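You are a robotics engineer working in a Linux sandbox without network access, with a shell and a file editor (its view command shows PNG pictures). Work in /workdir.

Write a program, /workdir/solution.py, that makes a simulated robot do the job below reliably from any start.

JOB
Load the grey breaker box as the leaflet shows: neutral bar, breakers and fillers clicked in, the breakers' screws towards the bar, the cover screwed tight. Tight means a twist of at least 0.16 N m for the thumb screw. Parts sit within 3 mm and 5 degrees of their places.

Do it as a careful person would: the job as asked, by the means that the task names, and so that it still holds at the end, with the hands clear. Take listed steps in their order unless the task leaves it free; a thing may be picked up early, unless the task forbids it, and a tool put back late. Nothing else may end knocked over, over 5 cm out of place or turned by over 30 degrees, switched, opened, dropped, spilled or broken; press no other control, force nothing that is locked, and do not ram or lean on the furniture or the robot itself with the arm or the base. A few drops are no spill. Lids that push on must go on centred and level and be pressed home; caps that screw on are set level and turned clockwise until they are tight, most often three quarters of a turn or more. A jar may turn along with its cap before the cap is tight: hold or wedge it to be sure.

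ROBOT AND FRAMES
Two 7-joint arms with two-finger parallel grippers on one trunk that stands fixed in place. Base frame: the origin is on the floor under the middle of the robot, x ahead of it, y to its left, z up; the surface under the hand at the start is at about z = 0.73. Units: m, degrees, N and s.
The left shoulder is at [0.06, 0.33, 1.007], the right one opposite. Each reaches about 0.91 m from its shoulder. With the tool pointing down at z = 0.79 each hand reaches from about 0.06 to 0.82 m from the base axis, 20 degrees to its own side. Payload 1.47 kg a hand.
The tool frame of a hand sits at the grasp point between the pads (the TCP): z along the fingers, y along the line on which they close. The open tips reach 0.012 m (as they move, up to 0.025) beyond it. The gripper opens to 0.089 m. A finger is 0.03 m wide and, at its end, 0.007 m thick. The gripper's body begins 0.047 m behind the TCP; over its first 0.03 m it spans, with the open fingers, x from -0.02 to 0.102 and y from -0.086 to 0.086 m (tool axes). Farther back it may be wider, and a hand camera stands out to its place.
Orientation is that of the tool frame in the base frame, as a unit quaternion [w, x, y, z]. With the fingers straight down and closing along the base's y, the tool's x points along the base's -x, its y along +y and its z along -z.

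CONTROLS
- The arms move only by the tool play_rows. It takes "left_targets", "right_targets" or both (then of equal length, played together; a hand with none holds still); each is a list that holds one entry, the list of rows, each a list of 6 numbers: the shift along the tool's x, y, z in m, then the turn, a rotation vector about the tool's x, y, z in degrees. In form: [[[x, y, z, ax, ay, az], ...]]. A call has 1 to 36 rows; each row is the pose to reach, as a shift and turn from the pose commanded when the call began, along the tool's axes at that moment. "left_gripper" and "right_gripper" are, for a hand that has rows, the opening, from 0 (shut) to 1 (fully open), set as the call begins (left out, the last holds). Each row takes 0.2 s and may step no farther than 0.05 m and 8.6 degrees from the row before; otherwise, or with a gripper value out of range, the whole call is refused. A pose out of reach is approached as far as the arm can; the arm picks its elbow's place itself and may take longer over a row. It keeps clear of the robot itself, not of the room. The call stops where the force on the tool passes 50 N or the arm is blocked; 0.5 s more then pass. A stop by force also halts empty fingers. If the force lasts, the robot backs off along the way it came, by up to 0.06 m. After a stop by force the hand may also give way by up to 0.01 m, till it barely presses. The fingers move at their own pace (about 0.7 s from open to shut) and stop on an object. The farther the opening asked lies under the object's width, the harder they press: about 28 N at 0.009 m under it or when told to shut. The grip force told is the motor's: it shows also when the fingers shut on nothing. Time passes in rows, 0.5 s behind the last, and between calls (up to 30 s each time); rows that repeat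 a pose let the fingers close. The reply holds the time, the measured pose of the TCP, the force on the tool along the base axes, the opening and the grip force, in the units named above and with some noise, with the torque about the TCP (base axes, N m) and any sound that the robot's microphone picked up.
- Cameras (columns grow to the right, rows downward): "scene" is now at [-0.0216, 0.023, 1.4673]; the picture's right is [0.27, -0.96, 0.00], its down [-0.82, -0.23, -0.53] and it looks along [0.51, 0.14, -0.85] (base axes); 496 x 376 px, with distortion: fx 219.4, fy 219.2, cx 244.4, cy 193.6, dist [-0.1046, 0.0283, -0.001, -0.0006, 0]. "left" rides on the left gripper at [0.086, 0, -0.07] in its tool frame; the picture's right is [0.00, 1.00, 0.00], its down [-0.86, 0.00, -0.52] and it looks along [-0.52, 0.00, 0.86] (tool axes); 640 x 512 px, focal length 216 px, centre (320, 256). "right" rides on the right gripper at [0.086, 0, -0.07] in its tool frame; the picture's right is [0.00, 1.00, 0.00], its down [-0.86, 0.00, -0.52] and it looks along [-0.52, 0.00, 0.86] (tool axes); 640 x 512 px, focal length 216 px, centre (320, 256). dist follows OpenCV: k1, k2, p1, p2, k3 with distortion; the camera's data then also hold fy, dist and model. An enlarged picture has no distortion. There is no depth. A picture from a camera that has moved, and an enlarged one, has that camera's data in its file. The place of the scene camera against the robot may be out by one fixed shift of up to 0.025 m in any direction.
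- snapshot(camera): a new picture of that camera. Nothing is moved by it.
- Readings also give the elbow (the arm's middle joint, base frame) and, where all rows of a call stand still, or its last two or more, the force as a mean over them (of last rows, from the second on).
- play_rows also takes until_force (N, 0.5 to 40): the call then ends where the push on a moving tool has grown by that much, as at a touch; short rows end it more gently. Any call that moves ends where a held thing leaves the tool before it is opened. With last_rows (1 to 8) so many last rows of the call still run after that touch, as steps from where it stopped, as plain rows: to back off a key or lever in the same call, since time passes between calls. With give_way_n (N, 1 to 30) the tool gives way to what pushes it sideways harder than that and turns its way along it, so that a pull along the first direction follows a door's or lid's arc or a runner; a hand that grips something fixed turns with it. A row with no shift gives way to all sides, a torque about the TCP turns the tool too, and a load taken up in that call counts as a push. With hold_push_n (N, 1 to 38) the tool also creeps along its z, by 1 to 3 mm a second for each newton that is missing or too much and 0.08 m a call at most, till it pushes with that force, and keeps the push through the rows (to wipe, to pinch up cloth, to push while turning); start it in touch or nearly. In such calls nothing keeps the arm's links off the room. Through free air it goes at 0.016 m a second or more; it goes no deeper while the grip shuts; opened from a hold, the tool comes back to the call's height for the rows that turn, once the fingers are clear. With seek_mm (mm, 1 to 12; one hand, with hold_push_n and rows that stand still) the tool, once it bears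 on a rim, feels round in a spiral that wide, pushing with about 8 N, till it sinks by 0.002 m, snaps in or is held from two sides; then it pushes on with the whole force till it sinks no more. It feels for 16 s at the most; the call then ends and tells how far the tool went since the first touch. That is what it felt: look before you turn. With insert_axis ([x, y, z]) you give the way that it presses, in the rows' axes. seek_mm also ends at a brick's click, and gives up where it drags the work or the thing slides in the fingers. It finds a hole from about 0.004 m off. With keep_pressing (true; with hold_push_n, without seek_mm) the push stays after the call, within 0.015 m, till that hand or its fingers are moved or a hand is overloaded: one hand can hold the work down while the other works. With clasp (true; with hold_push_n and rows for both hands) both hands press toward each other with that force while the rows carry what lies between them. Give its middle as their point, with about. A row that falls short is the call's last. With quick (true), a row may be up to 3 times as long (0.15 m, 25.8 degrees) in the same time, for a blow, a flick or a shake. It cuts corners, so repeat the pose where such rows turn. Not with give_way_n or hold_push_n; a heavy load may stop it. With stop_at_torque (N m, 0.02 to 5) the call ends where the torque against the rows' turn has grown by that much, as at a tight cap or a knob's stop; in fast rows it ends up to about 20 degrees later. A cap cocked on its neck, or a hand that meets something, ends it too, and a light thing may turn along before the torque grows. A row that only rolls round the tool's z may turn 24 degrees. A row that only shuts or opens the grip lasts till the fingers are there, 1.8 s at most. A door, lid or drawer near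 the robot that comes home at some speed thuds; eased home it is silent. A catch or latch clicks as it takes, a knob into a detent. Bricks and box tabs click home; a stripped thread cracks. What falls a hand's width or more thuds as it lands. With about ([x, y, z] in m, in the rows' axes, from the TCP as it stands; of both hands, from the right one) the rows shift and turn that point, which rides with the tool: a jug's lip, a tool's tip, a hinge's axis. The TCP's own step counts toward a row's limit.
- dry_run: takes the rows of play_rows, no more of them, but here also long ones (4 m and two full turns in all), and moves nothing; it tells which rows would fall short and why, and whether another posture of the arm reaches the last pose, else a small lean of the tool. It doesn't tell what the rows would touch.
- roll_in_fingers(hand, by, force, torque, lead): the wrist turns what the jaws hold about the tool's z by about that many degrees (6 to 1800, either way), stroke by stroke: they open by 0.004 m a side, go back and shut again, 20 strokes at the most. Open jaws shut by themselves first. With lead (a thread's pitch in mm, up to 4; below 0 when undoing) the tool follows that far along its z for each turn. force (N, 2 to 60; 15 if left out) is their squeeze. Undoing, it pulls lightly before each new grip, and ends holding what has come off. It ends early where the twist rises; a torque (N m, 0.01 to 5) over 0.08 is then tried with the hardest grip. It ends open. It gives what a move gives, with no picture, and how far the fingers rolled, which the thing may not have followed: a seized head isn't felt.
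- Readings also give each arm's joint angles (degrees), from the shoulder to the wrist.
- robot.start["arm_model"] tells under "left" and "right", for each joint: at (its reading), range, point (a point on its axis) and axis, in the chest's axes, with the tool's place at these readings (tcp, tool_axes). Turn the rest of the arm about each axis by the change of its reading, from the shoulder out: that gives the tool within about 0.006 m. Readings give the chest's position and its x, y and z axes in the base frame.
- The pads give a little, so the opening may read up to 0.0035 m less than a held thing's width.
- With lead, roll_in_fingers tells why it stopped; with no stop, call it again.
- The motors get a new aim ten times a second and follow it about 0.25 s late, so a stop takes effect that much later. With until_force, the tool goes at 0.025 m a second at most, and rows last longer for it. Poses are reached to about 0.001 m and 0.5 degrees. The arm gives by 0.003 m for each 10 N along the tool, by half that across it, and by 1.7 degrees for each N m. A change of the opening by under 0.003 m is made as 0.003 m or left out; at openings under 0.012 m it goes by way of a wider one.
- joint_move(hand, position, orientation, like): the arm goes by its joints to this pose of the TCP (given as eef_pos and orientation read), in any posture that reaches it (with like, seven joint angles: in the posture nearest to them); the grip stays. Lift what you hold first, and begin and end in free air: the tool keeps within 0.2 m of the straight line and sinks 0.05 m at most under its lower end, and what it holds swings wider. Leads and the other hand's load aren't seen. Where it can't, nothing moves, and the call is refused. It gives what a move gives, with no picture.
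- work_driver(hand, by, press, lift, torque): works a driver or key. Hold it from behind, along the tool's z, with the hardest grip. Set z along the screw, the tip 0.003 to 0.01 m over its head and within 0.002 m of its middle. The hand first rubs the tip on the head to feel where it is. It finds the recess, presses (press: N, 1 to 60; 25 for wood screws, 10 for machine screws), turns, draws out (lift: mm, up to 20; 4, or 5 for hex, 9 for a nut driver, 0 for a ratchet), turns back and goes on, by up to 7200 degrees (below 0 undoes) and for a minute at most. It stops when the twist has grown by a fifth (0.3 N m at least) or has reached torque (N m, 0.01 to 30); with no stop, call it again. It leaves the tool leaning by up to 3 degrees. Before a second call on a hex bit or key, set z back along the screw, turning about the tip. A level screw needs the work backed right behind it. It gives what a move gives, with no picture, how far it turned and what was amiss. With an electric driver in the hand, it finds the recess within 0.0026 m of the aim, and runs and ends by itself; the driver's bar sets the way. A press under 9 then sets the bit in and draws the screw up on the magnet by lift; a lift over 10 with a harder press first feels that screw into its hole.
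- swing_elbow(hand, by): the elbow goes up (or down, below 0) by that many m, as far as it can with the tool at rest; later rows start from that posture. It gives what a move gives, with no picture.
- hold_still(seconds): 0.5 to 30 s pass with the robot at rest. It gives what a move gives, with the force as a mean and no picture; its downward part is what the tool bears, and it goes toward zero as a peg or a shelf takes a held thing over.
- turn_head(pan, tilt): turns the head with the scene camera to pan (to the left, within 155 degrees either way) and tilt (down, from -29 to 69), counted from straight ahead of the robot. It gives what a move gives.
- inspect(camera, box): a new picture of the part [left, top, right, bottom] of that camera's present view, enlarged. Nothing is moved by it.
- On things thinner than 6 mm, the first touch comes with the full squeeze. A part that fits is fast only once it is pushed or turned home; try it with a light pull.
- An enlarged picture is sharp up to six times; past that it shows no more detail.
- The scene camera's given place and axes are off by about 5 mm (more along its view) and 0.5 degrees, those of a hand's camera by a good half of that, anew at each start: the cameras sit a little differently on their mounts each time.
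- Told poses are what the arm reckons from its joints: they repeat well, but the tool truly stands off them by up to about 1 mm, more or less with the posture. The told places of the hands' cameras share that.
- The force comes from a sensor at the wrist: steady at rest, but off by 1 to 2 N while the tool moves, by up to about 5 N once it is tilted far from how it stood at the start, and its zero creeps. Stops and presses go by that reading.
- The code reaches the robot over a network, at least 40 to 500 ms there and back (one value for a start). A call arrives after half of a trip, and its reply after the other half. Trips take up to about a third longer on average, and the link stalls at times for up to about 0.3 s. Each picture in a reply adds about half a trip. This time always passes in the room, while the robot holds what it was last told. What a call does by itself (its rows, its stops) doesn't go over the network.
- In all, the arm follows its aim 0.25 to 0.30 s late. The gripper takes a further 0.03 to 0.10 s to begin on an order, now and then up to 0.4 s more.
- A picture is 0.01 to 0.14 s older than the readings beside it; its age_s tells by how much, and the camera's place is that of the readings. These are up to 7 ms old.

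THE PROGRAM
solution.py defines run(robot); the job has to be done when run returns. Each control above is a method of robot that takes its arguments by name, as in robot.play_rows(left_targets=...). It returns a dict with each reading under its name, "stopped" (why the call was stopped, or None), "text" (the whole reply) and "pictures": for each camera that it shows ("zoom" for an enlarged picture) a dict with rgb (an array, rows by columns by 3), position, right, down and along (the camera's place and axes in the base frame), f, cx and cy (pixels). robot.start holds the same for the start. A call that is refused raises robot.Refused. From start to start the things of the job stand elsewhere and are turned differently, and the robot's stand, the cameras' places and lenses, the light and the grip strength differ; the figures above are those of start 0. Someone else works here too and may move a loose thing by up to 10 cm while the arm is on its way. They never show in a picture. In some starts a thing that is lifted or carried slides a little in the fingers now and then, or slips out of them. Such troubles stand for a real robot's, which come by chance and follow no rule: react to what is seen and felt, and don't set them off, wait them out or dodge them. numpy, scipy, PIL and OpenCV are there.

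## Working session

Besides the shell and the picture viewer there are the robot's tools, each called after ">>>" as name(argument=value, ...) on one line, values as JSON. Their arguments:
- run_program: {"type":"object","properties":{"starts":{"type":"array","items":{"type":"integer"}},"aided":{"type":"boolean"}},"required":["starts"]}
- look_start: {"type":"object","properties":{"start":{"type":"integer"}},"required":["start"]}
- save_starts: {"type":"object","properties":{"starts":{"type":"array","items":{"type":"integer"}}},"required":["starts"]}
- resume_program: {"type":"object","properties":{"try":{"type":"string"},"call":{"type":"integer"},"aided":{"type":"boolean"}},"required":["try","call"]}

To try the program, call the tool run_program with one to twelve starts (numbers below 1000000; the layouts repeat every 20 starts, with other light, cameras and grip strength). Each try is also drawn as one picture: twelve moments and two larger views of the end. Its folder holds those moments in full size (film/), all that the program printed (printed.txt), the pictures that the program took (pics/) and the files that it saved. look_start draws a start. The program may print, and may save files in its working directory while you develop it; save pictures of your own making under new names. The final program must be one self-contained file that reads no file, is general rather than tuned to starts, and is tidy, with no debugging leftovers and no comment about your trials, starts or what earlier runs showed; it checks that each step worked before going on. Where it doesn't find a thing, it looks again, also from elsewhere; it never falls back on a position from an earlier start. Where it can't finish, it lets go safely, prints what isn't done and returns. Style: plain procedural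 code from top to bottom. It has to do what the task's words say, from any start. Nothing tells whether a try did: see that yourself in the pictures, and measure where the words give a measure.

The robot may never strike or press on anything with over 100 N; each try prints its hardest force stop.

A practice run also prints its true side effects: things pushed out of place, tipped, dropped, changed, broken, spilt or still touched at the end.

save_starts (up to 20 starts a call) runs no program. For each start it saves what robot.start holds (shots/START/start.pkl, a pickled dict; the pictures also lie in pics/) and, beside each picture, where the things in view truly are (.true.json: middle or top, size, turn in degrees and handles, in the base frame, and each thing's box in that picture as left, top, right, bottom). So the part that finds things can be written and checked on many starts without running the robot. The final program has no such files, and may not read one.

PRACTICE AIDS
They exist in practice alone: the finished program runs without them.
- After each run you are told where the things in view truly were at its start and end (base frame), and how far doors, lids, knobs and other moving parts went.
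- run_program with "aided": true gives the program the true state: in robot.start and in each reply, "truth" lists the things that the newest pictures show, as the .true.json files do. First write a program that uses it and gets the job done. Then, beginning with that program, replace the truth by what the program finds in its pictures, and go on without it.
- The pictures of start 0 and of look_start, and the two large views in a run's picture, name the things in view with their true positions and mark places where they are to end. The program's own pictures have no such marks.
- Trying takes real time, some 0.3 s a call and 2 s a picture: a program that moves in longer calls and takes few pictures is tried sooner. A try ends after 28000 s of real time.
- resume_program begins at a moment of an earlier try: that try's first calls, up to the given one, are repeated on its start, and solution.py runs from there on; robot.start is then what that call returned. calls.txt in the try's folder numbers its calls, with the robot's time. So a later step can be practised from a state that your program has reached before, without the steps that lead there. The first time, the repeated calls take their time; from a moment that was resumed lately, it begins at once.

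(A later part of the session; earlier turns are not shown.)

>>> run_program(starts=[40,41,42,43,44,45,46,47,48,49])

```text
start 40: the program ran to its end; ended at 1662 s after 679 calls; force stops 0; side effects: none; picture: runs/017_start40/film.png
truly, at the start (base frame, m): breaker housing middle [0.5, -0.026, 0.773], turned 82.0 degrees; breaker cover middle [0.506, 0.346, 0.77], turned -91.0 degrees; neutral bar middle [0.315, 0.365, 0.747], turned -30.0 degrees; double breaker middle [0.314, 0.451, 0.767], turned -6.0 degrees; twenty amp breaker middle [0.324, 0.025, 0.778], turned -91.0 degrees; fifteen amp breaker middle [0.327, 0.145, 0.778], turned -91.0 degrees; twenty amp breaker middle [0.285, -0.124, 0.754], turned 114.0 degrees; twenty amp breaker middle [0.362, 0.219, 0.754], turned -174.0 degrees; fifteen amp breaker middle [0.257, 0.071, 0.754], turned -177.0 degrees; fifteen amp breaker middle [0.325, 0.085, 0.778], turned -91.0 degrees; filler plate middle [0.32, -0.175, 0.755], turned -91.0 degrees; filler plate middle [0.293, -0.279, 0.755], turned 170.0 degrees; thumb screw middle [0.472, -0.243, 0.761], turned -91.0 degrees; thumb screw middle [0.524, -0.244, 0.761], turned -91.0 degrees; thumb screw middle [0.471, -0.295, 0.761], turned -91.0 degrees; thumb screw middle [0.523, -0.296, 0.761], turned -91.0 degrees
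truly, at the end (base frame, m): breaker housing middle [0.5, -0.025, 0.773], turned 82.0 degrees; breaker cover middle [0.5, -0.026, 0.812], turned 82.0 degrees; double breaker middle [0.471, -0.124, 0.791], turned 82.0 degrees; twenty amp breaker middle [0.477, -0.086, 0.791], turned 82.0 degrees; fifteen amp breaker middle [0.48, -0.061, 0.791], turned 82.0 degrees; twenty amp breaker middle [0.484, -0.036, 0.791], turned 82.0 degrees; twenty amp breaker middle [0.49, 0.014, 0.791], turned 82.0 degrees; fifteen amp breaker middle [0.497, 0.065, 0.791], turned 82.0 degrees; fifteen amp breaker middle [0.494, 0.04, 0.791], turned 82.0 degrees; filler plate middle [0.32, -0.175, 0.755], turned -91.0 degrees; filler plate middle [0.293, -0.279, 0.755], turned 170.0 degrees; thumb screw middle [0.553, -0.292, 0.754], turned 76.0 degrees; thumb screw middle [0.591, 0.11, 0.81], turned -100.0 degrees; thumb screw middle [0.449, 0.13, 0.81], turned -123.0 degrees; thumb screw middle [0.627, 0.499, 0.741], turned -89.0 degrees; panel kit board middle [0.425, 0.093, 0.746], turned -91.0 degrees
Trying again: the screw does not draw tight
Trying again: the screw does not draw tight
Trying again: no way is found to bring the screw to its place
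Trying again: no way is found to bring the screw to its place
Trying again: no way is found to bring the screw to its place
Trying again: no way is found to bring the screw to its place
Trying again: no way is found to bring the screw to its place
Trying again: no way is found to bring the screw to its place
Stopped: no way is found to bring the screw to its place. Not done: thumb screw 3, thumb screw 4, filler in slot 6, filler in slot 10.
calls 679 views 119 clock 1661.3 real 2207 seated 11

start 41: the program ran to its end; ended at 1087 s after 825 calls; force stops 0; side effects: none; picture: runs/017_start41/film.png
truly, at the start (base frame, m): breaker housing middle [0.556, 0.047, 0.773], turned -93.0 degrees; breaker cover middle [0.574, 0.406, 0.77], turned -93.0 degrees; neutral bar middle [0.395, 0.541, 0.747], turned 116.0 degrees; double breaker middle [0.366, 0.405, 0.767], turned 180.0 degrees; twenty amp breaker middle [0.383, 0.091, 0.778], turned -93.0 degrees; fifteen amp breaker middle [0.389, 0.21, 0.778], turned -93.0 degrees; twenty amp breaker middle [0.312, 0.044, 0.754], turned 179.0 degrees; twenty amp breaker middle [0.417, 0.281, 0.754], turned 40.0 degrees; fifteen amp breaker middle [0.349, -0.237, 0.754], turned -14.0 degrees; fifteen amp breaker middle [0.407, 0.155, 0.754], turned -56.0 degrees; filler plate middle [0.462, -0.146, 0.755], turned 80.0 degrees; filler plate middle [0.408, -0.123, 0.755], turned 173.0 degrees; thumb screw middle [0.523, -0.181, 0.761], turned -93.0 degrees; thumb screw middle [0.575, -0.184, 0.761], turned -93.0 degrees; thumb screw middle [0.52, -0.233, 0.761], turned -93.0 degrees; thumb screw middle [0.572, -0.236, 0.761], turned -93.0 degrees
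truly, at the end (base frame, m): breaker housing middle [0.556, 0.047, 0.773], turned -93.0 degrees; breaker cover middle [0.556, 0.047, 0.812], turned -93.0 degrees; double breaker middle [0.576, 0.147, 0.791], turned -93.0 degrees; twenty amp breaker middle [0.574, 0.109, 0.791], turned -93.0 degrees; fifteen amp breaker middle [0.573, 0.084, 0.791], turned -93.0 degrees; twenty amp breaker middle [0.572, 0.059, 0.791], turned -92.0 degrees; twenty amp breaker middle [0.569, 0.008, 0.791], turned -93.0 degrees; fifteen amp breaker middle [0.568, -0.018, 0.791], turned -93.0 degrees; fifteen amp breaker middle [0.566, -0.043, 0.791], turned -93.0 degrees; filler plate middle [0.462, -0.146, 0.755], turned 80.0 degrees; filler plate middle [0.408, -0.123, 0.755], turned 173.0 degrees; thumb screw middle [0.523, -0.181, 0.761], turned -93.0 degrees; thumb screw middle [0.575, -0.184, 0.761], turned -93.0 degrees; thumb screw middle [0.52, -0.233, 0.761], turned -93.0 degrees; thumb screw middle [0.572, -0.236, 0.761], turned -93.0 degrees; panel kit board middle [0.486, 0.155, 0.746], turned -93.0 degrees
Trying again: the left hand missed the bar
Trying again: the blue has slipped out of the left hand
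Trying again: no way is found to bring the screw to its place
Trying again: no way is found to bring the screw to its place
Trying again: no way is found to bring the screw to its place
Trying again: no way is found to bring the screw to its place
Trying again: no way is found to bring the screw to its place
Trying again: no way is found to bring the screw to its place
Trying again: no way is found to bring the screw to its place
Stopped: no way is found to bring the screw to its place. Not done: thumb screw 1, thumb screw 2, thumb screw 3, thumb screw 4, filler in slot 6, filler in slot 10.
calls 825 views 234 clock 1086.3 real 1469 seated 9

start 42: the program ran to its end; ended at 1229 s after 721 calls; force stops 0; side effects: sp screw0 is still touched; picture: runs/017_start42/film.png
truly, at the start (base frame, m): breaker housing middle [0.557, 0.02, 0.773], turned -90.0 degrees; breaker cover middle [0.554, 0.38, 0.77], turned -90.0 degrees; neutral bar middle [0.332, 0.484, 0.747], turned 86.0 degrees; double breaker middle [0.403, 0.308, 0.767], turned 99.0 degrees; twenty amp breaker middle [0.382, 0.054, 0.778], turned -90.0 degrees; fifteen amp breaker middle [0.381, 0.174, 0.778], turned -90.0 degrees; twenty amp breaker middle [0.52, -0.332, 0.75], turned -89.0 degrees; twenty amp breaker middle [0.38, 0.234, 0.778], turned -90.0 degrees; fifteen amp breaker middle [0.353, -0.054, 0.754], turned 33.0 degrees; fifteen amp breaker middle [0.381, 0.114, 0.778], turned -90.0 degrees; filler plate middle [0.34, -0.151, 0.755], turned 167.0 degrees; filler plate middle [0.412, -0.23, 0.755], turned 30.0 degrees; thumb screw middle [0.538, -0.209, 0.761], turned -90.0 degrees; thumb screw middle [0.59, -0.208, 0.761], turned -90.0 degrees; thumb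 screw middle [0.538, -0.261, 0.761], turned -90.0 degrees; thumb screw middle [0.59, -0.26, 0.761], turned -90.0 degrees
truly, at the end (base frame, m): breaker housing middle [0.557, 0.024, 0.773], turned -90.0 degrees; breaker cover middle [0.557, 0.025, 0.812], turned -90.0 degrees; double breaker middle [0.572, 0.126, 0.791], turned -90.0 degrees; twenty amp breaker middle [0.572, 0.037, 0.791], turned -90.0 degrees; fifteen amp breaker middle [0.572, 0.062, 0.791], turned -90.0 degrees; twenty amp breaker middle [0.571, -0.014, 0.791], turned -91.0 degrees; twenty amp breaker middle [0.572, 0.087, 0.791], turned -90.0 degrees; fifteen amp breaker middle [0.571, -0.065, 0.791], turned -90.0 degrees; fifteen amp breaker middle [0.571, -0.04, 0.791], turned -90.0 degrees; filler plate middle [0.341, -0.151, 0.755], turned 167.0 degrees; filler plate middle [0.412, -0.23, 0.755], turned 30.0 degrees; thumb screw middle [0.631, 0.165, 0.906], turned 42.0 degrees; thumb screw middle [0.629, 0.171, 0.81], turned 71.0 degrees; thumb screw middle [0.539, -0.261, 0.761], turned -90.0 degrees; thumb screw middle [0.591, -0.26, 0.761], turned -90.0 degrees; leaflet middle [0.824, 0.214, 0.863], turned -95.0 degrees
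Trying again: no way is found to bring the screw to its place
Trying again: the screw does not draw tight
Trying again: no way is found to bring the screw to its place
Trying again: the screw does not go into its seat
Trying again: the screw does not go into its seat
Trying again: the screw does not go into its seat
Trying again: the screw does not go into its seat
Stopped: the screw does not go into its seat. Not done: thumb screw 1, thumb screw 2, thumb screw 3, thumb screw 4, filler in slot 6, filler in slot 10.
calls 721 views 148 clock 1228.7 real 1830 seated 9

start 43: the program ran to its end; ended at 1803 s after 875 calls; force stops 0; side effects: sp screw3 is still touched; picture: runs/017_start43/film.png
truly, at the start (base frame, m): breaker housing middle [0.488, 0.04, 0.773], turned -91.0 degrees; breaker cover middle [0.491, 0.4, 0.77], turned -91.0 degrees; neutral bar middle [0.277, 0.562, 0.747], turned -73.0 degrees; double breaker middle [0.298, 0.445, 0.767], turned -2.0 degrees; twenty amp breaker middle [0.313, 0.076, 0.778], turned -91.0 degrees; fifteen amp breaker middle [0.314, 0.196, 0.778], turned -91.0 degrees; twenty amp breaker middle [0.235, -0.134, 0.754], turned -75.0 degrees; twenty amp breaker middle [0.315, 0.256, 0.778], turned -91.0 degrees; fifteen amp breaker middle [0.278, -0.257, 0.754], turned -108.0 degrees; fifteen amp breaker middle [0.314, 0.136, 0.778], turned -91.0 degrees; filler plate middle [0.367, -0.246, 0.755], turned -14.0 degrees; filler plate middle [0.409, -0.158, 0.755], turned -73.0 degrees; thumb screw middle [0.464, -0.189, 0.761], turned -91.0 degrees; thumb screw middle [0.516, -0.19, 0.761], turned -91.0 degrees; thumb screw middle [0.464, -0.241, 0.761], turned -91.0 degrees; thumb screw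 middle [0.516, -0.242, 0.761], turned -91.0 degrees
truly, at the end (base frame, m): breaker housing middle [0.488, 0.04, 0.773], turned -91.0 degrees; breaker cover middle [0.488, 0.039, 0.812], turned -91.0 degrees; double breaker middle [0.505, 0.141, 0.791], turned -91.0 degrees; twenty amp breaker middle [0.503, 0.052, 0.791], turned -91.0 degrees; fifteen amp breaker middle [0.502, -0.024, 0.791], turned -91.0 degrees; twenty amp breaker middle [0.503, 0.001, 0.791], turned -91.0 degrees; twenty amp breaker middle [0.504, 0.103, 0.791], turned -91.0 degrees; fifteen amp breaker middle [0.502, -0.049, 0.791], turned -91.0 degrees; fifteen amp breaker middle [0.504, 0.078, 0.791], turned -91.0 degrees; filler plate middle [0.367, -0.246, 0.755], turned -14.0 degrees; filler plate middle [0.409, -0.158, 0.755], turned -73.0 degrees; thumb screw middle [0.562, 0.186, 0.81], turned -115.0 degrees; thumb screw middle [0.541, -0.11, 0.815], turned 36.0 degrees; thumb screw middle [0.418, 0.188, 0.81], turned -30.0 degrees; thumb screw middle [0.559, -0.104, 0.906], turned -105.0 degrees; leaflet middle [0.766, 0.145, 0.863], turned -102.0 degrees
Trying again: the red does not go into its seat
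Trying again: the screw does not draw tight
Trying again: no way is found to bring the screw to its place
Trying again: no way is found to bring the screw to its place
Trying again: no way is found to bring the screw to its place
Trying again: no way is found to bring the screw to its place
Trying again: the screw does not go into its seat
Trying again: the screw does not go into its seat
Stopped: the screw does not go into its seat. Not done: thumb screw 3, thumb screw 4, filler in slot 6, filler in slot 10.
calls 875 views 196 clock 1802.4 real 2405 seated 11

start 44: the program ran to its end; ended at 1069 s after 653 calls; force stops 0; side effects: sp screw1 is still touched; picture: runs/017_start44/film.png
truly, at the start (base frame, m): breaker housing middle [0.492, -0.005, 0.773], turned -92.0 degrees; breaker cover middle [0.503, 0.355, 0.77], turned -92.0 degrees; neutral bar middle [0.281, 0.478, 0.747], turned -127.0 degrees; double breaker middle [0.31, 0.278, 0.767], turned -91.0 degrees; twenty amp breaker middle [0.318, 0.035, 0.778], turned -92.0 degrees; fifteen amp breaker middle [0.321, 0.155, 0.778], turned -92.0 degrees; twenty amp breaker middle [0.346, -0.32, 0.754], turned -150.0 degrees; twenty amp breaker middle [0.323, 0.215, 0.778], turned -92.0 degrees; fifteen amp breaker middle [0.316, -0.025, 0.778], turned -92.0 degrees; fifteen amp breaker middle [0.35, 0.098, 0.754], turned 77.0 degrees; filler plate middle [0.291, -0.173, 0.755], turned 113.0 degrees; filler plate middle [0.31, -0.225, 0.755], turned -92.0 degrees; thumb screw middle [0.464, -0.233, 0.761], turned -92.0 degrees; thumb screw middle [0.515, -0.235, 0.761], turned -92.0 degrees; thumb screw middle [0.462, -0.285, 0.761], turned -92.0 degrees; thumb screw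 middle [0.514, -0.287, 0.761], turned -92.0 degrees
truly, at the end (base frame, m): breaker housing middle [0.492, -0.005, 0.773], turned -92.0 degrees; breaker cover middle [0.492, -0.005, 0.812], turned -92.0 degrees; double breaker middle [0.51, 0.096, 0.791], turned -92.0 degrees; twenty amp breaker middle [0.508, 0.058, 0.79], turned -92.0 degrees; fifteen amp breaker middle [0.508, 0.033, 0.791], turned -92.0 degrees; twenty amp breaker middle [0.506, -0.044, 0.791], turned -91.0 degrees; twenty amp breaker middle [0.507, 0.007, 0.791], turned -91.0 degrees; fifteen amp breaker middle [0.505, -0.069, 0.791], turned -92.0 degrees; fifteen amp breaker middle [0.504, -0.094, 0.791], turned -92.0 degrees; filler plate middle [0.291, -0.173, 0.755], turned 113.0 degrees; filler plate middle [0.31, -0.225, 0.755], turned -92.0 degrees; thumb screw middle [0.557, 0.136, 0.815], turned 66.0 degrees; thumb screw middle [0.571, 0.139, 0.904], turned 176.0 degrees; thumb screw middle [0.462, -0.285, 0.761], turned -92.0 degrees; leaflet middle [0.773, 0.207, 0.863], turned -96.0 degrees; panel kit board middle [0.42, 0.102, 0.746], turned -92.0 degrees
Trying again: the screw does not draw tight
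Trying again: the screw does not go into its seat
Trying again: the screw does not go into its seat
Trying again: the screw does not go into its seat
Trying again: the screw does not go into its seat
Trying again: the screw does not go into its seat
Trying again: the screw does not go into its seat
Stopped: the screw does not go into its seat. Not done: thumb screw 1, thumb screw 2, thumb screw 3, thumb screw 4, filler in slot 6, filler in slot 10.
calls 653 views 102 clock 1068.7 real 1587 seated 9

start 45: the program ran to its end; ended at 1475 s after 995 calls; force stops 0; side effects: none; picture: runs/017_start45/film.png
truly, at the start (base frame, m): breaker housing middle [0.762, -0.001, 0.773], turned 89.0 degrees; breaker cover middle [0.68, 0.395, 0.77], turned -90.0 degrees; neutral bar middle [0.486, 0.565, 0.747], turned -25.0 degrees; double breaker middle [0.447, 0.405, 0.767], turned 180.0 degrees; twenty amp breaker middle [0.505, 0.07, 0.778], turned -90.0 degrees; fifteen amp breaker middle [0.541, 0.175, 0.754], turned 79.0 degrees; twenty amp breaker middle [0.574, -0.296, 0.753], turned -90.0 degrees; twenty amp breaker middle [0.5, 0.244, 0.754], turned 68.0 degrees; fifteen amp breaker middle [0.445, -0.214, 0.754], turned 4.0 degrees; fifteen amp breaker middle [0.639, 0.07, 0.754], turned 161.0 degrees; filler plate middle [0.469, -0.106, 0.755], turned -146.0 degrees; filler plate middle [0.541, -0.202, 0.755], turned -30.0 degrees; thumb screw middle [0.659, -0.194, 0.761], turned -90.0 degrees; thumb screw middle [0.711, -0.194, 0.761], turned -90.0 degrees; thumb screw middle [0.659, -0.246, 0.761], turned -90.0 degrees; thumb screw middle [0.711, -0.246, 0.761], turned -90.0 degrees
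truly, at the end (base frame, m): breaker housing middle [0.608, -0.003, 0.773], turned 87.0 degrees; breaker cover middle [0.609, -0.002, 0.812], turned 87.0 degrees; double breaker middle [0.588, -0.104, 0.791], turned 87.0 degrees; twenty amp breaker middle [0.59, -0.066, 0.791], turned 87.0 degrees; fifteen amp breaker middle [0.597, 0.086, 0.791], turned 87.0 degrees; twenty amp breaker middle [0.595, 0.036, 0.791], turned 87.0 degrees; twenty amp breaker middle [0.592, -0.015, 0.791], turned 87.0 degrees; fifteen amp breaker middle [0.596, 0.061, 0.791], turned 87.0 degrees; fifteen amp breaker middle [0.591, -0.04, 0.791], turned 87.0 degrees; filler plate middle [0.469, -0.106, 0.755], turned -146.0 degrees; filler plate middle [0.541, -0.202, 0.755], turned -30.0 degrees; thumb screw middle [0.659, -0.194, 0.761], turned -90.0 degrees; thumb screw middle [0.692, 0.137, 0.815], turned -81.0 degrees; thumb screw middle [0.659, -0.246, 0.761], turned -90.0 degrees; thumb screw middle [0.711, -0.246, 0.761], turned -90.0 degrees; panel kit board middle [0.605, 0.14, 0.746], turned -90.0 degrees
solution.py:1650: UserWarning: Gimbal lock detected. Setting third angle to zero since it is not possible to uniquely determine all angles.
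  seat = hold_over(world, thing, seats)
solution.py:1490: UserWarning: Gimbal lock detected. Setting third angle to zero since it is not possible to uniquely determine all angles.
  if take(world, hand, thing, index):
Trying again: the red does not go into its seat
Trying again: the red does not go into its seat
Trying again: no way is found to bring the screw to its place
Trying again: no way is found to bring the screw to its place
Trying again: no way is found to bring the screw to its place
Trying again: no way is found to bring the screw to its place
Trying again: no way is found to bring the screw to its place
Trying again: the screw does not draw tight
Trying again: the things round about have been moved
Stopped: no way is found to bring the screw to its place. Not done: thumb screw 1, thumb screw 2, thumb screw 3, thumb screw 4, filler in slot 6, filler in slot 10.
calls 995 views 226 clock 1474.8 real 2003 seated 9

start 46: the program ran to its end; ended at 1433 s after 1012 calls; force stops 0; side effects: sp screw3 is still touched; picture: runs/017_start46/film.png
truly, at the start (base frame, m): breaker housing middle [0.592, -0.044, 0.773], turned -85.0 degrees; breaker cover middle [0.548, 0.351, 0.77], turned -90.0 degrees; neutral bar middle [0.375, 0.365, 0.747], turned -4.0 degrees; double breaker middle [0.317, 0.305, 0.767], turned -89.0 degrees; twenty amp breaker middle [0.371, 0.027, 0.778], turned -90.0 degrees; fifteen amp breaker middle [0.372, 0.147, 0.778], turned -90.0 degrees; twenty amp breaker middle [0.31, -0.143, 0.754], turned -20.0 degrees; twenty amp breaker middle [0.372, 0.207, 0.778], turned -90.0 degrees; fifteen amp breaker middle [0.371, -0.033, 0.778], turned -90.0 degrees; fifteen amp breaker middle [0.437, 0.098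, 0.754], turned -120.0 degrees; filler plate middle [0.394, -0.295, 0.755], turned 6.0 degrees; filler plate middle [0.333, -0.293, 0.755], turned 168.0 degrees; thumb screw middle [0.524, -0.238, 0.761], turned -90.0 degrees; thumb screw middle [0.576, -0.238, 0.761], turned -90.0 degrees; thumb screw middle [0.524, -0.29, 0.761], turned -90.0 degrees; thumb screw middle [0.576, -0.29, 0.761], turned -90.0 degrees
truly, at the end (base frame, m): breaker housing middle [0.592, -0.044, 0.773], turned -85.0 degrees; breaker cover middle [0.593, -0.044, 0.812], turned -85.0 degrees; twenty amp breaker middle [0.602, 0.02, 0.791], turned -85.0 degrees; fifteen amp breaker middle [0.604, -0.005, 0.791], turned -85.0 degrees; twenty amp breaker middle [0.611, -0.081, 0.791], turned -85.0 degrees; twenty amp breaker middle [0.606, -0.03, 0.791], turned -85.0 degrees; fifteen amp breaker middle [0.613, -0.106, 0.791], turned -85.0 degrees; fifteen amp breaker middle [0.615, -0.131, 0.791], turned -85.0 degrees; filler plate middle [0.394, -0.295, 0.755], turned 6.0 degrees; filler plate middle [0.333, -0.293, 0.755], turned 168.0 degrees; thumb screw middle [0.524, -0.238, 0.761], turned -90.0 degrees; thumb screw middle [0.43, 0.142, 0.754], turned 63.0 degrees; thumb screw middle [0.524, -0.29, 0.761], turned -90.0 degrees; thumb screw middle [0.391, 0.026, 0.836], turned 12.0 degrees; panel kit board middle [0.472, 0.097, 0.746], turned -90.0 degrees
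Trying again: the screw is not where it was
Trying again: no way is found to bring the screw to its place
Trying again: no way is found to bring the screw to its place
Trying again: the screw is not where it was
Trying again: no way is found to bring the screw to its place
Trying again: no way is found to bring the screw to its place
Trying again: no way is found to bring the screw to its place
Stopped: something lies where the screw was to go. Not done: thumb screw 1, thumb screw 2, thumb screw 3, thumb screw 4, filler in slot 6, filler in slot 10.
calls 1012 views 247 clock 1432.7 real 1884 seated 9

start 47: the program ran to its end; ended at 1016 s after 568 calls; force stops 0; side effects: none; picture: runs/017_start47/film.png
truly, at the start (base frame, m): breaker housing middle [0.552, 0.03, 0.773], turned -93.0 degrees; breaker cover middle [0.57, 0.389, 0.77], turned -93.0 degrees; neutral bar middle [0.373, 0.54, 0.747], turned -159.0 degrees; double breaker middle [0.379, 0.439, 0.767], turned -71.0 degrees; twenty amp breaker middle [0.379, 0.073, 0.778], turned -93.0 degrees; fifteen amp breaker middle [0.406, 0.188, 0.754], turned -13.0 degrees; twenty amp breaker middle [0.401, -0.3, 0.752], turned -93.0 degrees; twenty amp breaker middle [0.388, 0.253, 0.778], turned -93.0 degrees; fifteen amp breaker middle [0.333, -0.018, 0.754], turned 79.0 degrees; fifteen amp breaker middle [0.382, 0.133, 0.778], turned -93.0 degrees; filler plate middle [0.375, -0.111, 0.755], turned -163.0 degrees; filler plate middle [0.416, -0.186, 0.755], turned 165.0 degrees; thumb screw middle [0.519, -0.198, 0.761], turned -93.0 degrees; thumb screw middle [0.571, -0.201, 0.761], turned -93.0 degrees; thumb screw middle [0.516, -0.25, 0.761], turned -93.0 degrees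; thumb screw middle [0.568, -0.253, 0.761], turned -93.0 degrees
truly, at the end (base frame, m): breaker housing middle [0.552, 0.03, 0.773], turned -93.0 degrees; breaker cover middle [0.552, 0.03, 0.812], turned -93.0 degrees; double breaker middle [0.572, 0.13, 0.791], turned -93.0 degrees; twenty amp breaker middle [0.57, 0.092, 0.791], turned -93.0 degrees; fifteen amp breaker middle [0.562, -0.06, 0.791], turned -93.0 degrees; twenty amp breaker middle [0.565, -0.009, 0.791], turned -92.0 degrees; twenty amp breaker middle [0.567, 0.042, 0.791], turned -93.0 degrees; fifteen amp breaker middle [0.563, -0.035, 0.791], turned -93.0 degrees; fifteen amp breaker middle [0.569, 0.067, 0.791], turned -93.0 degrees; filler plate middle [0.375, -0.111, 0.755], turned -164.0 degrees; filler plate middle [0.415, -0.187, 0.755], turned 165.0 degrees; thumb screw middle [0.617, 0.121, 0.819], turned 95.0 degrees; thumb screw middle [0.405, -0.137, 0.75], turned 162.0 degrees; thumb screw middle [0.516, -0.25, 0.761], turned -93.0 degrees; thumb screw middle [0.568, -0.253, 0.761], turned -93.0 degrees; panel kit board middle [0.482, 0.138, 0.746], turned -93.0 degrees
Trying again: the screw does not draw tight
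Trying again: the screw is not where it was
Trying again: no way is found to bring the screw to its place
Trying again: no way is found to bring the screw to its place
Trying again: no way is found to bring the screw to its place
Trying again: no way is found to bring the screw to its place
Trying again: no way is found to bring the screw to its place
Stopped: no way is found to bring the screw to its place. Not done: thumb screw 1, thumb screw 2, thumb screw 3, thumb screw 4, filler in slot 6, filler in slot 10.
calls 568 views 114 clock 1015.6 real 1409 seated 9

start 48: the program ran to its end; ended at 1258 s after 761 calls; force stops 0; side effects: sp screw0 is still touched; picture: runs/017_start48/film.png
truly, at the start (base frame, m): breaker housing middle [0.63, -0.015, 0.773], turned -90.0 degrees; breaker cover middle [0.63, 0.345, 0.77], turned -90.0 degrees; neutral bar middle [0.468, 0.461, 0.747], turned 110.0 degrees; double breaker middle [0.413, 0.353, 0.767], turned -28.0 degrees; twenty amp breaker middle [0.455, 0.02, 0.778], turned -90.0 degrees; fifteen amp breaker middle [0.455, 0.14, 0.778], turned -90.0 degrees; twenty amp breaker middle [0.413, -0.165, 0.754], turned 140.0 degrees; twenty amp breaker middle [0.455, 0.2, 0.778], turned -90.0 degrees; fifteen amp breaker middle [0.455, -0.04, 0.778], turned -90.0 degrees; fifteen amp breaker middle [0.484, 0.081, 0.754], turned 78.0 degrees; filler plate middle [0.504, -0.167, 0.755], turned -150.0 degrees; filler plate middle [0.491, -0.304, 0.755], turned 40.0 degrees; thumb screw middle [0.609, -0.244, 0.761], turned -90.0 degrees; thumb screw middle [0.661, -0.244, 0.761], turned -90.0 degrees; thumb screw middle [0.609, -0.296, 0.761], turned -90.0 degrees; thumb screw middle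 [0.661, -0.296, 0.761], turned -90.0 degrees
truly, at the end (base frame, m): breaker housing middle [0.617, 0.009, 0.773], turned -92.0 degrees; breaker cover middle [0.618, 0.01, 0.812], turned -92.0 degrees; double breaker middle [0.637, 0.11, 0.791], turned -92.0 degrees; twenty amp breaker middle [0.635, 0.072, 0.791], turned -92.0 degrees; fifteen amp breaker middle [0.634, 0.047, 0.791], turned -92.0 degrees; twenty amp breaker middle [0.631, -0.029, 0.791], turned -92.0 degrees; twenty amp breaker middle [0.633, 0.021, 0.791], turned -92.0 degrees; fifteen amp breaker middle [0.63, -0.055, 0.791], turned -92.0 degrees; fifteen amp breaker middle [0.629, -0.08, 0.791], turned -92.0 degrees; filler plate middle [0.504, -0.167, 0.755], turned -150.0 degrees; filler plate middle [0.491, -0.304, 0.755], turned 40.0 degrees; thumb screw middle [0.698, 0.151, 0.908], turned 74.0 degrees; thumb screw middle [0.711, 0.164, 0.814], turned -36.0 degrees; thumb screw middle [0.609, -0.296, 0.761], turned -90.0 degrees; thumb screw middle [0.661, -0.296, 0.761], turned -90.0 degrees; leaflet middle [0.908, 0.158, 0.863], turned -86.0 degrees
Trying again: the blue has slipped out of the right hand
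Trying again: the housing is not where it was
Trying again: the screw does not draw tight
Trying again: the screw does not go into its seat
Trying again: the screw does not go into its seat
Trying again: the screw does not go into its seat
Trying again: the screw does not go into its seat
Trying again: the screw does not go into its seat
Stopped: the screw does not go into its seat. Not done: thumb screw 1, thumb screw 2, thumb screw 3, thumb screw 4, filler in slot 6, filler in slot 10.
calls 761 views 148 clock 1257.6 real 1806 seated 9

start 49: the program ran to its end; ended at 2052 s after 1131 calls; force stops 0; side effects: sp screw3 on the floor; picture: runs/017_start49/film.png
truly, at the start (base frame, m): breaker housing middle [0.541, 0.091, 0.773], turned -91.0 degrees; breaker cover middle [0.547, 0.45, 0.77], turned -91.0 degrees; neutral bar middle [0.334, 0.532, 0.747], turned -1.0 degrees; double breaker middle [0.363, 0.418, 0.767], turned 68.0 degrees; twenty amp breaker middle [0.366, 0.128, 0.778], turned -91.0 degrees; fifteen amp breaker middle [0.368, 0.248, 0.778], turned -91.0 degrees; twenty amp breaker middle [0.299, -0.04, 0.754], turned -53.0 degrees; twenty amp breaker middle [0.392, 0.319, 0.754], turned 156.0 degrees; fifteen amp breaker middle [0.374, 0.049, 0.754], turned -12.0 degrees; fifteen amp breaker middle [0.403, 0.198, 0.754], turned -110.0 degrees; filler plate middle [0.402, -0.055, 0.755], turned 175.0 degrees; filler plate middle [0.464, -0.147, 0.755], turned 86.0 degrees; thumb screw middle [0.516, -0.138, 0.761], turned -91.0 degrees; thumb screw middle [0.568, -0.139, 0.761], turned -91.0 degrees; thumb screw middle [0.515, -0.19, 0.761], turned -91.0 degrees; thumb screw middle [0.567, -0.191, 0.761],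 turned -91.0 degrees
truly, at the end (base frame, m): breaker housing middle [0.541, 0.092, 0.773], turned -91.0 degrees; breaker cover middle [0.541, 0.092, 0.812], turned -91.0 degrees; double breaker middle [0.558, 0.193, 0.791], turned -91.0 degrees; twenty amp breaker middle [0.557, 0.155, 0.791], turned -91.0 degrees; fifteen amp breaker middle [0.557, 0.13, 0.791], turned -91.0 degrees; twenty amp breaker middle [0.556, 0.104, 0.791], turned -91.0 degrees; twenty amp breaker middle [0.555, 0.054, 0.791], turned -91.0 degrees; fifteen amp breaker middle [0.554, 0.028, 0.791], turned -91.0 degrees; fifteen amp breaker middle [0.553, 0.003, 0.791], turned -91.0 degrees; filler plate middle [0.402, -0.055, 0.755], turned 175.0 degrees; filler plate middle [0.464, -0.147, 0.755], turned 86.0 degrees; thumb screw middle [0.605, 0.171, 0.819], turned 94.0 degrees; thumb screw middle [0.616, 0.237, 0.81], turned -124.0 degrees; thumb screw middle [0.602, 0.199, 0.819], turned -89.0 degrees; thumb screw middle [0.183, 0.192, 0.012], turned 96.0 degrees; panel kit board middle [0.467, 0.197, 0.746], turned -91.0 degrees
Trying again: the screw does not draw tight
Trying again: no way is found to bring the screw to its place
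Trying again: the screw does not draw tight
Trying again: no way is found to bring the screw to its place
Trying again: no way is found to bring the screw to its place
Trying again: no way is found to bring the screw to its place
Trying again: the screw does not draw tight
Trying again: no screw is to be seen
Trying again: no screw is to be seen
Trying again: no screw is to be seen
Trying again: no screw is to be seen
Stopped: no screw is to be seen. Not done: thumb screw 2, thumb screw 3, thumb screw 4, filler in slot 6, filler in slot 10.
calls 1131 views 298 clock 2051.0 real 2559 seated 10
```

```bash
cd /workdir; cat > dev/l.sh <<'E'
# l.sh run from to [q]: compact log
f=runs/$1/debug.txt
if [ "$4" = q ]; then awk -v a=$2 -v b=$3 '$1>=a && $1<=b' $f | sed 's/play //; s/STOP stopped in row/ST/; s/: the force on.*//; s/, /,/g; s/   */ /g' | cut -c1-190
else awk -v a=$2 -v b=$3 '$1>=a && $1<=b' $f | sed 's/q\[[^]]*\]//g; s/play //; s/STOP stopped in row/ST/; s/ (.* hand): the force on.*//; s/, /,/g; s/   */ /g' | cut -c1-170; fi
E
grep -n SCREW_IN runs/017_start44/debug.txt | head -3; sh dev/l.sh 017_start44 $(grep SCREW_IN runs/017_start44/debug.txt | head -1 | awk '{print $1}') 9999 | head -42; echo; for s in 40 43; do grep -h "roll" runs/017_start$s/debug.txt | sed 's/q\[[^]]*\]//g; s/   */ /g' | cut -c1-150; done
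```

```text
436: 665.4 SCREW_IN (-146.5, 71.5)
539: 844.7 SCREW_IN (-146.5, 71.5)
580: 900.2 SCREW_IN (-146.5, 71.5)
 665.4 #403 l [496.2,120.6,936.2] F[0.1,-0.1,0.1] w65.6 r [487.4,-200.2,932.7] F[0.3,0.7,-0.1] w65.6 
 665.4 SCREW_IN (-146.5,71.5)
 665.4 plan screw loose 3.6 [('l',5)] 
 665.4 plan screw loose 3.7 [('r',7)] 
 665.4 plan screw loose 3.7 [('r',7)] 
 665.4 plan screw loose 3.7 [('r',7)] 
 665.4 plan screw loose 3.6 [('l',5)] 
 665.4 HOLD_OVER screw [464.3,-233.2,749.0] [0.0,-0.0,63.6]
 665.4 plan screw loose 3.6 [('l',5)] 
 665.4 TAKE left screw [464.3,-233.2,749.0] [0.0,-0.0,63.6] 5
 671.6 #405 r [330.6,-499.7,1000.5] F[0.7,0.4,-0.1] w65.6 
 673.2 #406 l [496.3,120.5,936.2] F[0.2,-0.1,-0.2] w34.9 
 677.9 #408 l [463.8,-233.2,892.0] F[0.1,0.1,0.0] w34.9 
 677.9 fit screw [69] 0.91 [0.2,-0.9,-0.0,0.0,0.0,6.1] 
 677.9 plan screw loose 3.6 [('l',5)] 
 677.9 TAKE left screw [464.5,-234.1,749.0] [0.0,-0.0,69.7] 5
 679.8 #411 l [463.8,-233.2,892.0] F[0.3,0.1,0.1] w34.9 
 681.3 #413 l [464.5,-233.9,893.2] F[0.0,0.4,0.2] w34.9 
 681.3 fit screw [71] 0.89 [0.2,0.1,-0.0,-0.0,0.0,3.8] 
 682.4 #416 l [464.6,-234.7,893.4] F[0.3,-0.3,0.2] w34.9 
 687.8 #417 l [464.8,-233.8,788.8] F[0.0,0.1,0.2] w34.9 
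 689.2 #418 l [464.9,-233.8,788.8] F[0.5,0.1,0.2] w22.4 
 690.8 #419 l [464.9,-234.0,873.2] F[0.2,-0.1,0.1] w22.4 
 690.8 plan screw left 0.0 [('l',60)] 
 695.1 #421 l [566.7,139.2,928.2] F[0.1,-0.1,-0.1] w22.4 
 695.1 fit screw [73] 0.50 [0.3,-0.7,-0.2,0.0,0.0,0.0] quick
 695.1 GRIP CHANGED [-1.3,2.2,-4.7,-0.2,-0.1,-0.0]
 695.1 fit housing [72,73] 0.80 [-0.0,-0.6,-0.8,-0.0,-0.2,-0.3] 
 695.1 plan screw left 0.0 [('l',60)] 
 695.1 LOWER_INTO screw [565.6,141.4,884.1] [-0.0,-0.4,-31.1]
 697.5 #424 l [569.8,135.8,926.7] F[0.3,0.2,0.0] w22.4 
 701.2 #425 l [569.2,136.1,859.8] F[0.3,0.2,0.1] w22.4 
 702.6 #426 l [569.9,135.7,858.2] F[0.4,-0.1,-0.1] w22.4 
 705.4 #427 l [569.6,135.2,846.7] F[0.3,-0.1,0.7] w22.4 ST 11
 706.6 #428 l [569.6,135.2,846.7] F[0.2,0.3,0.5] w22.4 
 726.1 #429 roll l [567.4,134.4,854.9] F[0.4,0.2,1.4] w0.0 150.0 STOP the grip shut on nothing
 727.9 #430 l [570.0,135.5,855.0] F[-0.3,-0.2,2.3] w0.0 
 730.0 #431 roll l [570.0,135.6,855.0] F[0.2,-0.1,0.2] w0.0 0.0 STOP the jaws are shut,and hold nothing
 731.2 #432 l [568.9,134.4,854.8] F[0.0,-0.1,0.0] w0.0 
 733.3 #433 roll l [568.9,134.5,854.8] F[0.1,0.2,0.1] w0.0 0.0 STOP the jaws are shut,and hold nothing
 734.5 #434 l [570.0,135.7,854.7] F[0.2,0.0,0.3] w0.0 
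 736.6 #435 roll l [570.0,135.7,854.7] F[0.2,0.1,0.3] w0.0 0.0 STOP the jaws are shut,and hold nothing

 873.7 #434 roll r [586.0, 112.6, 840.3] F[-1.0, -0.1, -0.4] w0.0 260.0 STOP the grip shut on nothing
 879.5 #436 roll r [586.3, 113.5, 839.9] F[-0.9, 0.0, -0.6] w0.0 0.0 STOP the jaws are shut, and hold nothing
 883.4 #438 roll r [586.3, 113.5, 839.9] F[-1.0, 0.0, -0.7] w0.0 0.0 STOP the jaws are shut, and hold nothing
 887.2 #440 roll r [586.2, 113.5, 839.9] F[-1.1, -0.2, -0.4] w0.0 0.0 STOP the jaws are shut, and hold nothing
 891.1 #442 roll r [586.3, 113.4, 839.9] F[-1.1, -0.1, -0.5] w0.0 0.0 STOP the jaws are shut, and hold nothing
 895.0 #444 roll r [586.2, 113.5, 839.9] F[-1.1, 0.0, -0.4] w0.0 0.0 STOP the jaws are shut, and hold nothing
 898.8 #446 roll r [586.2, 113.5, 839.9] F[-1.1, -0.2, -0.4] w0.0 0.0 STOP the jaws are shut, and hold nothing
 902.7 #448 roll r [586.1, 113.7, 840.0] F[-1.2, -0.2, -0.6] w0.0 0.0 STOP the jaws are shut, and hold nothing
 906.5 #450 roll r [586.3, 113.7, 840.2] F[-1.2, -0.3, -0.3] w0.0 0.0 STOP the jaws are shut, and hold nothing
 910.3 #452 roll r [586.1, 113.7, 839.9] F[-1.1, -0.2, -0.4] w0.0 0.0 STOP the jaws are shut, and hold nothing
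 914.2 #454 roll r [586.1, 113.6, 839.9] F[-1.0, -0.3, -0.4] w0.0 0.0 STOP the jaws are shut, and hold nothing
 918.0 #456 roll r [586.1, 113.6, 839.9] F[-1.2, -0.2, -0.4] w0.0 0.0 STOP the jaws are shut, and hold nothing
 921.9 #458 roll r [586.1, 113.7, 839.9] F[-1.1, -0.2, -0.5] w0.0 0.0 STOP the jaws are shut, and hold nothing
 925.7 #460 roll r [586.0, 113.6, 839.9] F[-1.2, -0.3, -0.5] w0.0 0.0 STOP the jaws are shut, and hold nothing
 929.5 #462 roll r [586.1, 113.6, 839.9] F[-1.1, -0.1, -0.2] w0.0 0.0 STOP the jaws are shut, and hold nothing
 933.4 #464 roll r [587.1, 114.1, 839.9] F[-1.3, -0.2, -0.4] w0.0 0.0 STOP the jaws are shut, and hold nothing
 937.2 #466 roll r [586.0, 113.8, 840.1] F[-1.2, -0.2, -0.3] w0.0 0.0 STOP the jaws are shut, and hold nothing
 941.1 #468 roll r [586.4, 112.8, 840.1] F[-0.9, -0.1, -0.5] w0.0 0.0 STOP the jaws are shut, and hold nothing
 944.9 #470 roll r [586.0, 113.7, 840.2] F[-0.9, -0.2, -0.2] w0.0 0.0 STOP the jaws are shut, and hold nothing
 948.8 #472 roll r [585.9, 113.7, 840.2] F[-1.0, -0.2, -0.3] w0.0 0.0 STOP the jaws are shut, and hold nothing
 952.6 #474 roll r [586.0, 113.7, 840.2] F[-0.9, -0.2, -0.3] w0.0 0.0 STOP the jaws are shut, and hold nothing
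 956.5 #476 roll r [586.0, 113.7, 840.2] F[-0.9, -0.2, -0.2] w0.0 0.0 STOP the jaws are shut, and hold nothing
 960.3 #478 roll r [586.8, 113.5, 840.2] F[-0.9, -0.1, -0.5] w0.0 0.0 STOP the jaws are shut, and hold nothing
 964.2 #480 roll r [586.4, 113.5, 840.0] F[-0.8, -0.1, -0.5] w0.0 0.0 STOP the jaws are shut, and hold nothing
 968.0 #482 roll r [586.4, 113.5, 840.0] F[-0.8, 0.0, -0.6] w0.0 0.0 STOP the jaws are shut, and hold nothing
 971.9 #484 roll r [586.1, 113.5, 839.8] F[-0.9, -0.3, -0.3] w0.0 0.0 STOP the jaws are shut, and hold nothing
 975.7 #486 roll r [586.2, 113.6, 839.8] F[-1.0, -0.1, -0.3] w0.0 0.0 STOP the jaws are shut, and hold nothing
 979.6 #488 roll r [586.2, 113.6, 839.8] F[-0.9, -0.1, -0.4] w0.0 0.0 STOP the jaws are shut, and hold nothing
 983.4 #490 roll r [586.2, 113.6, 839.8] F[-1.1, -0.1, -0.3] w0.0 0.0 STOP the jaws are shut, and hold nothing
1155.6 #548 roll r [588.8, 110.2, 844.1] F[-1.1, -0.6, -0.1] w34.0 980.0 
1220.5 #550 roll r [588.9, 110.6, 841.9] F[-1.0, -0.6, 0.0] w34.3 990.0 
1245.6 #552 roll r [589.9, 111.2, 841.6] F[-1.0, -0.8, 0.1] w34.3 62.0 STOP the twist at the wrist rose to the torque asked for
1261.2 #554 roll r [592.7, 108.7, 842.2] F[-1.0, -0.7, 0.2] w34.3 1.0 STOP the twist at the wrist rose to the torque asked for
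1364.7 #575 roll r [448.7, 131.6, 842.9] F[-1.1, -0.8, 0.3] w34.0 1100.0 
1442.8 #578 roll r [449.1, 131.7, 839.5] F[-0.9, -1.0, 0.3] w34.3 1052.0 STOP the twist at the wrist rose to the torque asked for
1459.6 #580 roll r [448.8, 130.8, 839.4] F[-0.9, -0.7, 0.6] w34.0 1.0 STOP the twist at the wrist rose to the torque asked for
1531.9 #606 roll r [552.0, -179.6, 852.3] F[-0.8, -0.8, 0.3] w0.0 410.0 STOP the grip shut on nothing
1536.9 #608 roll r [553.9, -176.9, 852.5] F[-1.0, -0.9, 0.4] w0.0 0.0 STOP the jaws are shut, and hold nothing
1540.8 #610 roll r [553.6, -176.0, 852.5] F[-0.8, -0.9, 0.4] w0.0 0.0 STOP the jaws are shut, and hold nothing
1544.7 #612 roll r [554.0, -177.1, 852.7] F[-0.9, -0.9, 0.4] w0.0 0.0 STOP the jaws are shut, and hold nothing
1548.5 #614 roll r [553.9, -177.0, 852.7] F[-1.1, -0.9, 0.3] w0.0 0.0 STOP the jaws are shut, and hold nothing
1552.4 #616 roll r [553.5, -176.2, 852.5] F[-0.9, -1.0, 0.3] w0.0 0.0 STOP the jaws are shut, and hold nothing
1556.2 #618 roll r [553.6, -176.2, 852.5] F[-0.8, -0.9, 0.2] w0.0 0.0 STOP the jaws are shut, and hold nothing
1560.0 #620 roll r [553.9, -177.1, 852.5] F[-0.9, -1.1, 0.3] w0.0 0.0 STOP the jaws are shut, and hold nothing
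1563.9 #622 roll r [553.7, -176.1, 852.5] F[-0.6, -0.9, 0.1] w0.0 0.0 STOP the jaws are shut, and hold nothing
1567.8 #624 roll r [554.0, -177.0, 852.5] F[-0.8, -1.1, 0.4] w0.0 0.0 STOP the jaws are shut, and hold nothing
1571.6 #626 roll r [552.6, -176.2, 852.4] F[-0.7, -0.9, 0.3] w0.0 0.0 STOP the jaws are shut, and hold nothing
1575.4 #628 roll r [553.8, -177.0, 852.7] F[-1.0, -0.7, 0.4] w0.0 0.0 STOP the jaws are shut, and hold nothing
1579.3 #630 roll r [553.8, -177.0, 852.7] F[-0.9, -0.9, 0.4] w0.0 0.0 STOP the jaws are shut, and hold nothing
1583.1 #632 roll r [553.7, -176.2, 852.7] F[-0.9, -1.0, 0.1] w0.0 0.0 STOP the jaws are shut, and hold nothing
1586.9 #634 roll r [553.9, -176.4, 852.6] F[-0.6, -1.1, 0.2] w0.0 0.0 STOP the jaws are shut, and hold nothing
1590.8 #636 roll r [553.9, -176.4, 852.6] F[-0.6, -1.2, 0.4] w0.0 0.0 STOP the jaws are shut, and hold nothing
1594.7 #638 roll r [553.1, -176.8, 852.5] F[-0.6, -1.0, 0.3] w0.0 0.0 STOP the jaws are shut, and hold nothing
1598.6 #640 roll r [553.9, -176.3, 852.6] F[-0.7, -1.1, 0.4] w0.0 0.0 STOP the jaws are shut, and hold nothing
1602.5 #642 roll r [553.9, -176.3, 852.6] F[-0.7, -1.2, 0.4] w0.0 0.0 STOP the jaws are shut, and hold nothing
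1606.3 #644 roll r [553.5, -177.5, 852.5] F[-0.6, -0.8, 0.4] w0.0 0.0 STOP the jaws are shut, and hold nothing
1610.1 #646 roll r [554.0, -176.4, 852.6] F[-0.9, -1.0, 0.2] w0.0 0.0 STOP the jaws are shut, and hold nothing
1613.9 #648 roll r [553.9, -176.5, 852.6] F[-0.6, -0.9, 0.1] w0.0 0.0 STOP the jaws are shut, and hold nothing
1617.8 #650 roll r [553.2, -177.0, 852.6] F[-0.7, -0.9, 0.1] w0.0 0.0 STOP the jaws are shut, and hold nothing
1621.6 #652 roll r [554.0, -176.7, 852.6] F[-0.5, -0.9, 0.2] w0.0 0.0 STOP the jaws are shut, and hold nothing
1625.5 #654 roll r [553.6, -175.8, 852.4] F[-0.7, -0.8, 0.3] w0.0 0.0 STOP the jaws are shut, and hold nothing
1629.3 #656 roll r [553.5, -177.3, 852.8] F[-0.8, -0.9, -0.2] w0.0 0.0 STOP the jaws are shut, and hold nothing
1633.2 #658 roll r [553.3, -176.2, 852.7] F[-1.0, -1.1, 0.3] w0.0 0.0 STOP the jaws are shut, and hold nothing
 956.5 #461 roll l [563.0, 186.8, 844.5] F[0.1, 0.1, -1.4] w34.1 1100.0 
1023.8 #464 roll l [562.7, 186.0, 843.6] F[0.0, 0.4, -1.3] w34.3 884.0 STOP the twist at the wrist rose to the torque asked for
1039.6 #466 roll l [564.2, 187.9, 843.9] F[0.1, 0.1, -1.4] w34.3 1.0 STOP the twist at the wrist rose to the torque asked for
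1179.8 #519 roll r [418.8, 187.3, 840.6] F[0.0, 0.5, -0.2] w33.6 1000.0 
1251.4 #521 roll r [419.5, 187.9, 837.1] F[-0.3, 0.5, -0.1] w34.1 960.0 STOP the twist at the wrist rose to the torque asked for
1265.1 #523 roll r [420.3, 187.9, 837.5] F[-0.5, 0.4, 0.0] w34.1 1.0 STOP the twist at the wrist rose to the torque asked for
1331.2 #548 roll r [561.1, -107.7, 854.6] F[0.1, 0.5, 0.8] w0.0 140.0 STOP the grip shut on nothing
1336.1 #550 roll r [563.3, -106.9, 855.4] F[-0.1, 0.4, 0.4] w0.0 0.0 STOP the jaws are shut, and hold nothing
1340.1 #552 roll r [563.3, -108.1, 855.4] F[-0.1, 0.5, 0.8] w0.0 0.0 STOP the jaws are shut, and hold nothing
1344.0 #554 roll r [563.2, -107.2, 855.7] F[0.0, 0.2, 0.2] w0.0 0.0 STOP the jaws are shut, and hold nothing
1348.0 #556 roll r [563.2, -108.1, 855.3] F[0.1, 0.4, 0.2] w0.0 0.0 STOP the jaws are shut, and hold nothing
1351.9 #558 roll r [562.8, -107.2, 855.2] F[0.2, 0.4, 0.0] w0.0 0.0 STOP the jaws are shut, and hold nothing
1355.8 #560 roll r [563.1, -108.2, 855.1] F[0.2, 0.4, 0.0] w0.0 0.0 STOP the jaws are shut, and hold nothing
1359.7 #562 roll r [562.9, -107.3, 855.1] F[0.2, 0.2, -0.1] w0.0 0.0 STOP the jaws are shut, and hold nothing
1363.6 #564 roll r [563.8, -107.7, 855.3] F[-0.1, 0.3, -0.2] w0.0 0.0 STOP the jaws are shut, and hold nothing
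1367.5 #566 roll r [562.9, -107.5, 855.3] F[0.1, 0.3, 0.1] w0.0 0.0 STOP the jaws are shut, and hold nothing
1371.4 #568 roll r [562.9, -107.5, 855.3] F[0.2, 0.3, 0.1] w0.0 0.0 STOP the jaws are shut, and hold nothing
1375.4 #570 roll r [564.0, -107.2, 855.5] F[0.0, 0.2, -0.1] w0.0 0.0 STOP the jaws are shut, and hold nothing
1379.3 #572 roll r [562.8, -107.9, 855.1] F[0.0, 0.5, -0.1] w0.0 0.0 STOP the jaws are shut, and hold nothing
1383.2 #574 roll r [562.8, -108.0, 855.1] F[0.1, 0.5, -0.2] w0.0 0.0 STOP the jaws are shut, and hold nothing
1387.1 #576 roll r [564.0, -107.5, 855.0] F[-0.1, 0.4, -0.1] w0.0 0.0 STOP the jaws are shut, and hold nothing
1391.2 #578 roll r [562.5, -107.2, 855.1] F[0.2, 0.2, -0.3] w0.0 0.0 STOP the jaws are shut, and hold nothing
1395.1 #580 roll r [563.5, -107.9, 855.1] F[0.1, 0.1, -0.2] w0.0 0.0 STOP the jaws are shut, and hold nothing
1399.0 #582 roll r [563.5, -107.9, 855.1] F[0.1, 0.1, -0.3] w0.0 0.0 STOP the jaws are shut, and hold nothing
1402.9 #584 roll r [563.3, -107.3, 855.2] F[0.2, 0.2, -0.3] w0.0 0.0 STOP the jaws are shut, and hold nothing
1406.9 #586 roll r [562.3, -107.3, 855.3] F[0.0, 0.3, -0.2] w0.0 0.0 STOP the jaws are shut, and hold nothing
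1410.8 #588 roll r [563.6, -107.8, 855.1] F[0.0, 0.3, -0.3] w0.0 0.0 STOP the jaws are shut, and hold nothing
1414.7 #590 roll r [563.6, -107.8, 855.1] F[0.0, 0.3, -0.3] w0.0 0.0 STOP the jaws are shut, and hold nothing
1418.6 #592 roll r [563.3, -106.9, 855.1] F[-0.1, 0.2, -0.2] w0.0 0.0 STOP the jaws are shut, and hold nothing
1422.5 #594 roll r [562.6, -108.2, 855.3] F[0.1, 0.2, -0.4] w0.0 0.0 STOP the jaws are shut, and hold nothing
1426.4 #596 roll r [563.6, -108.0, 855.1] F[0.0, 0.3, -0.3] w0.0 0.0 STOP the jaws are shut, and hold nothing
1430.3 #598 roll r [563.2, -107.0, 855.4] F[-0.1, 0.2, -0.1] w0.0 0.0 STOP the jaws are shut, and hold nothing
1434.2 #600 roll r [563.1, -107.1, 855.4] F[0.1, 0.1, -0.1] w0.0 0.0 STOP the jaws are shut, and hold nothing
1438.1 #602 roll r [562.7, -108.3, 855.2] F[0.0, 0.1, -0.2] w0.0 0.0 STOP the jaws are shut, and hold nothing
1442.1 #604 roll r [563.6, -108.0, 855.3] F[0.0, 0.1, -0.2] w0.0 0.0 STOP the jaws are shut, and hold nothing
1446.1 #606 roll r [563.2, -107.0, 855.3] F[0.0, 0.2, -0.1] w0.0 0.0 STOP the jaws are shut, and hold nothing
```

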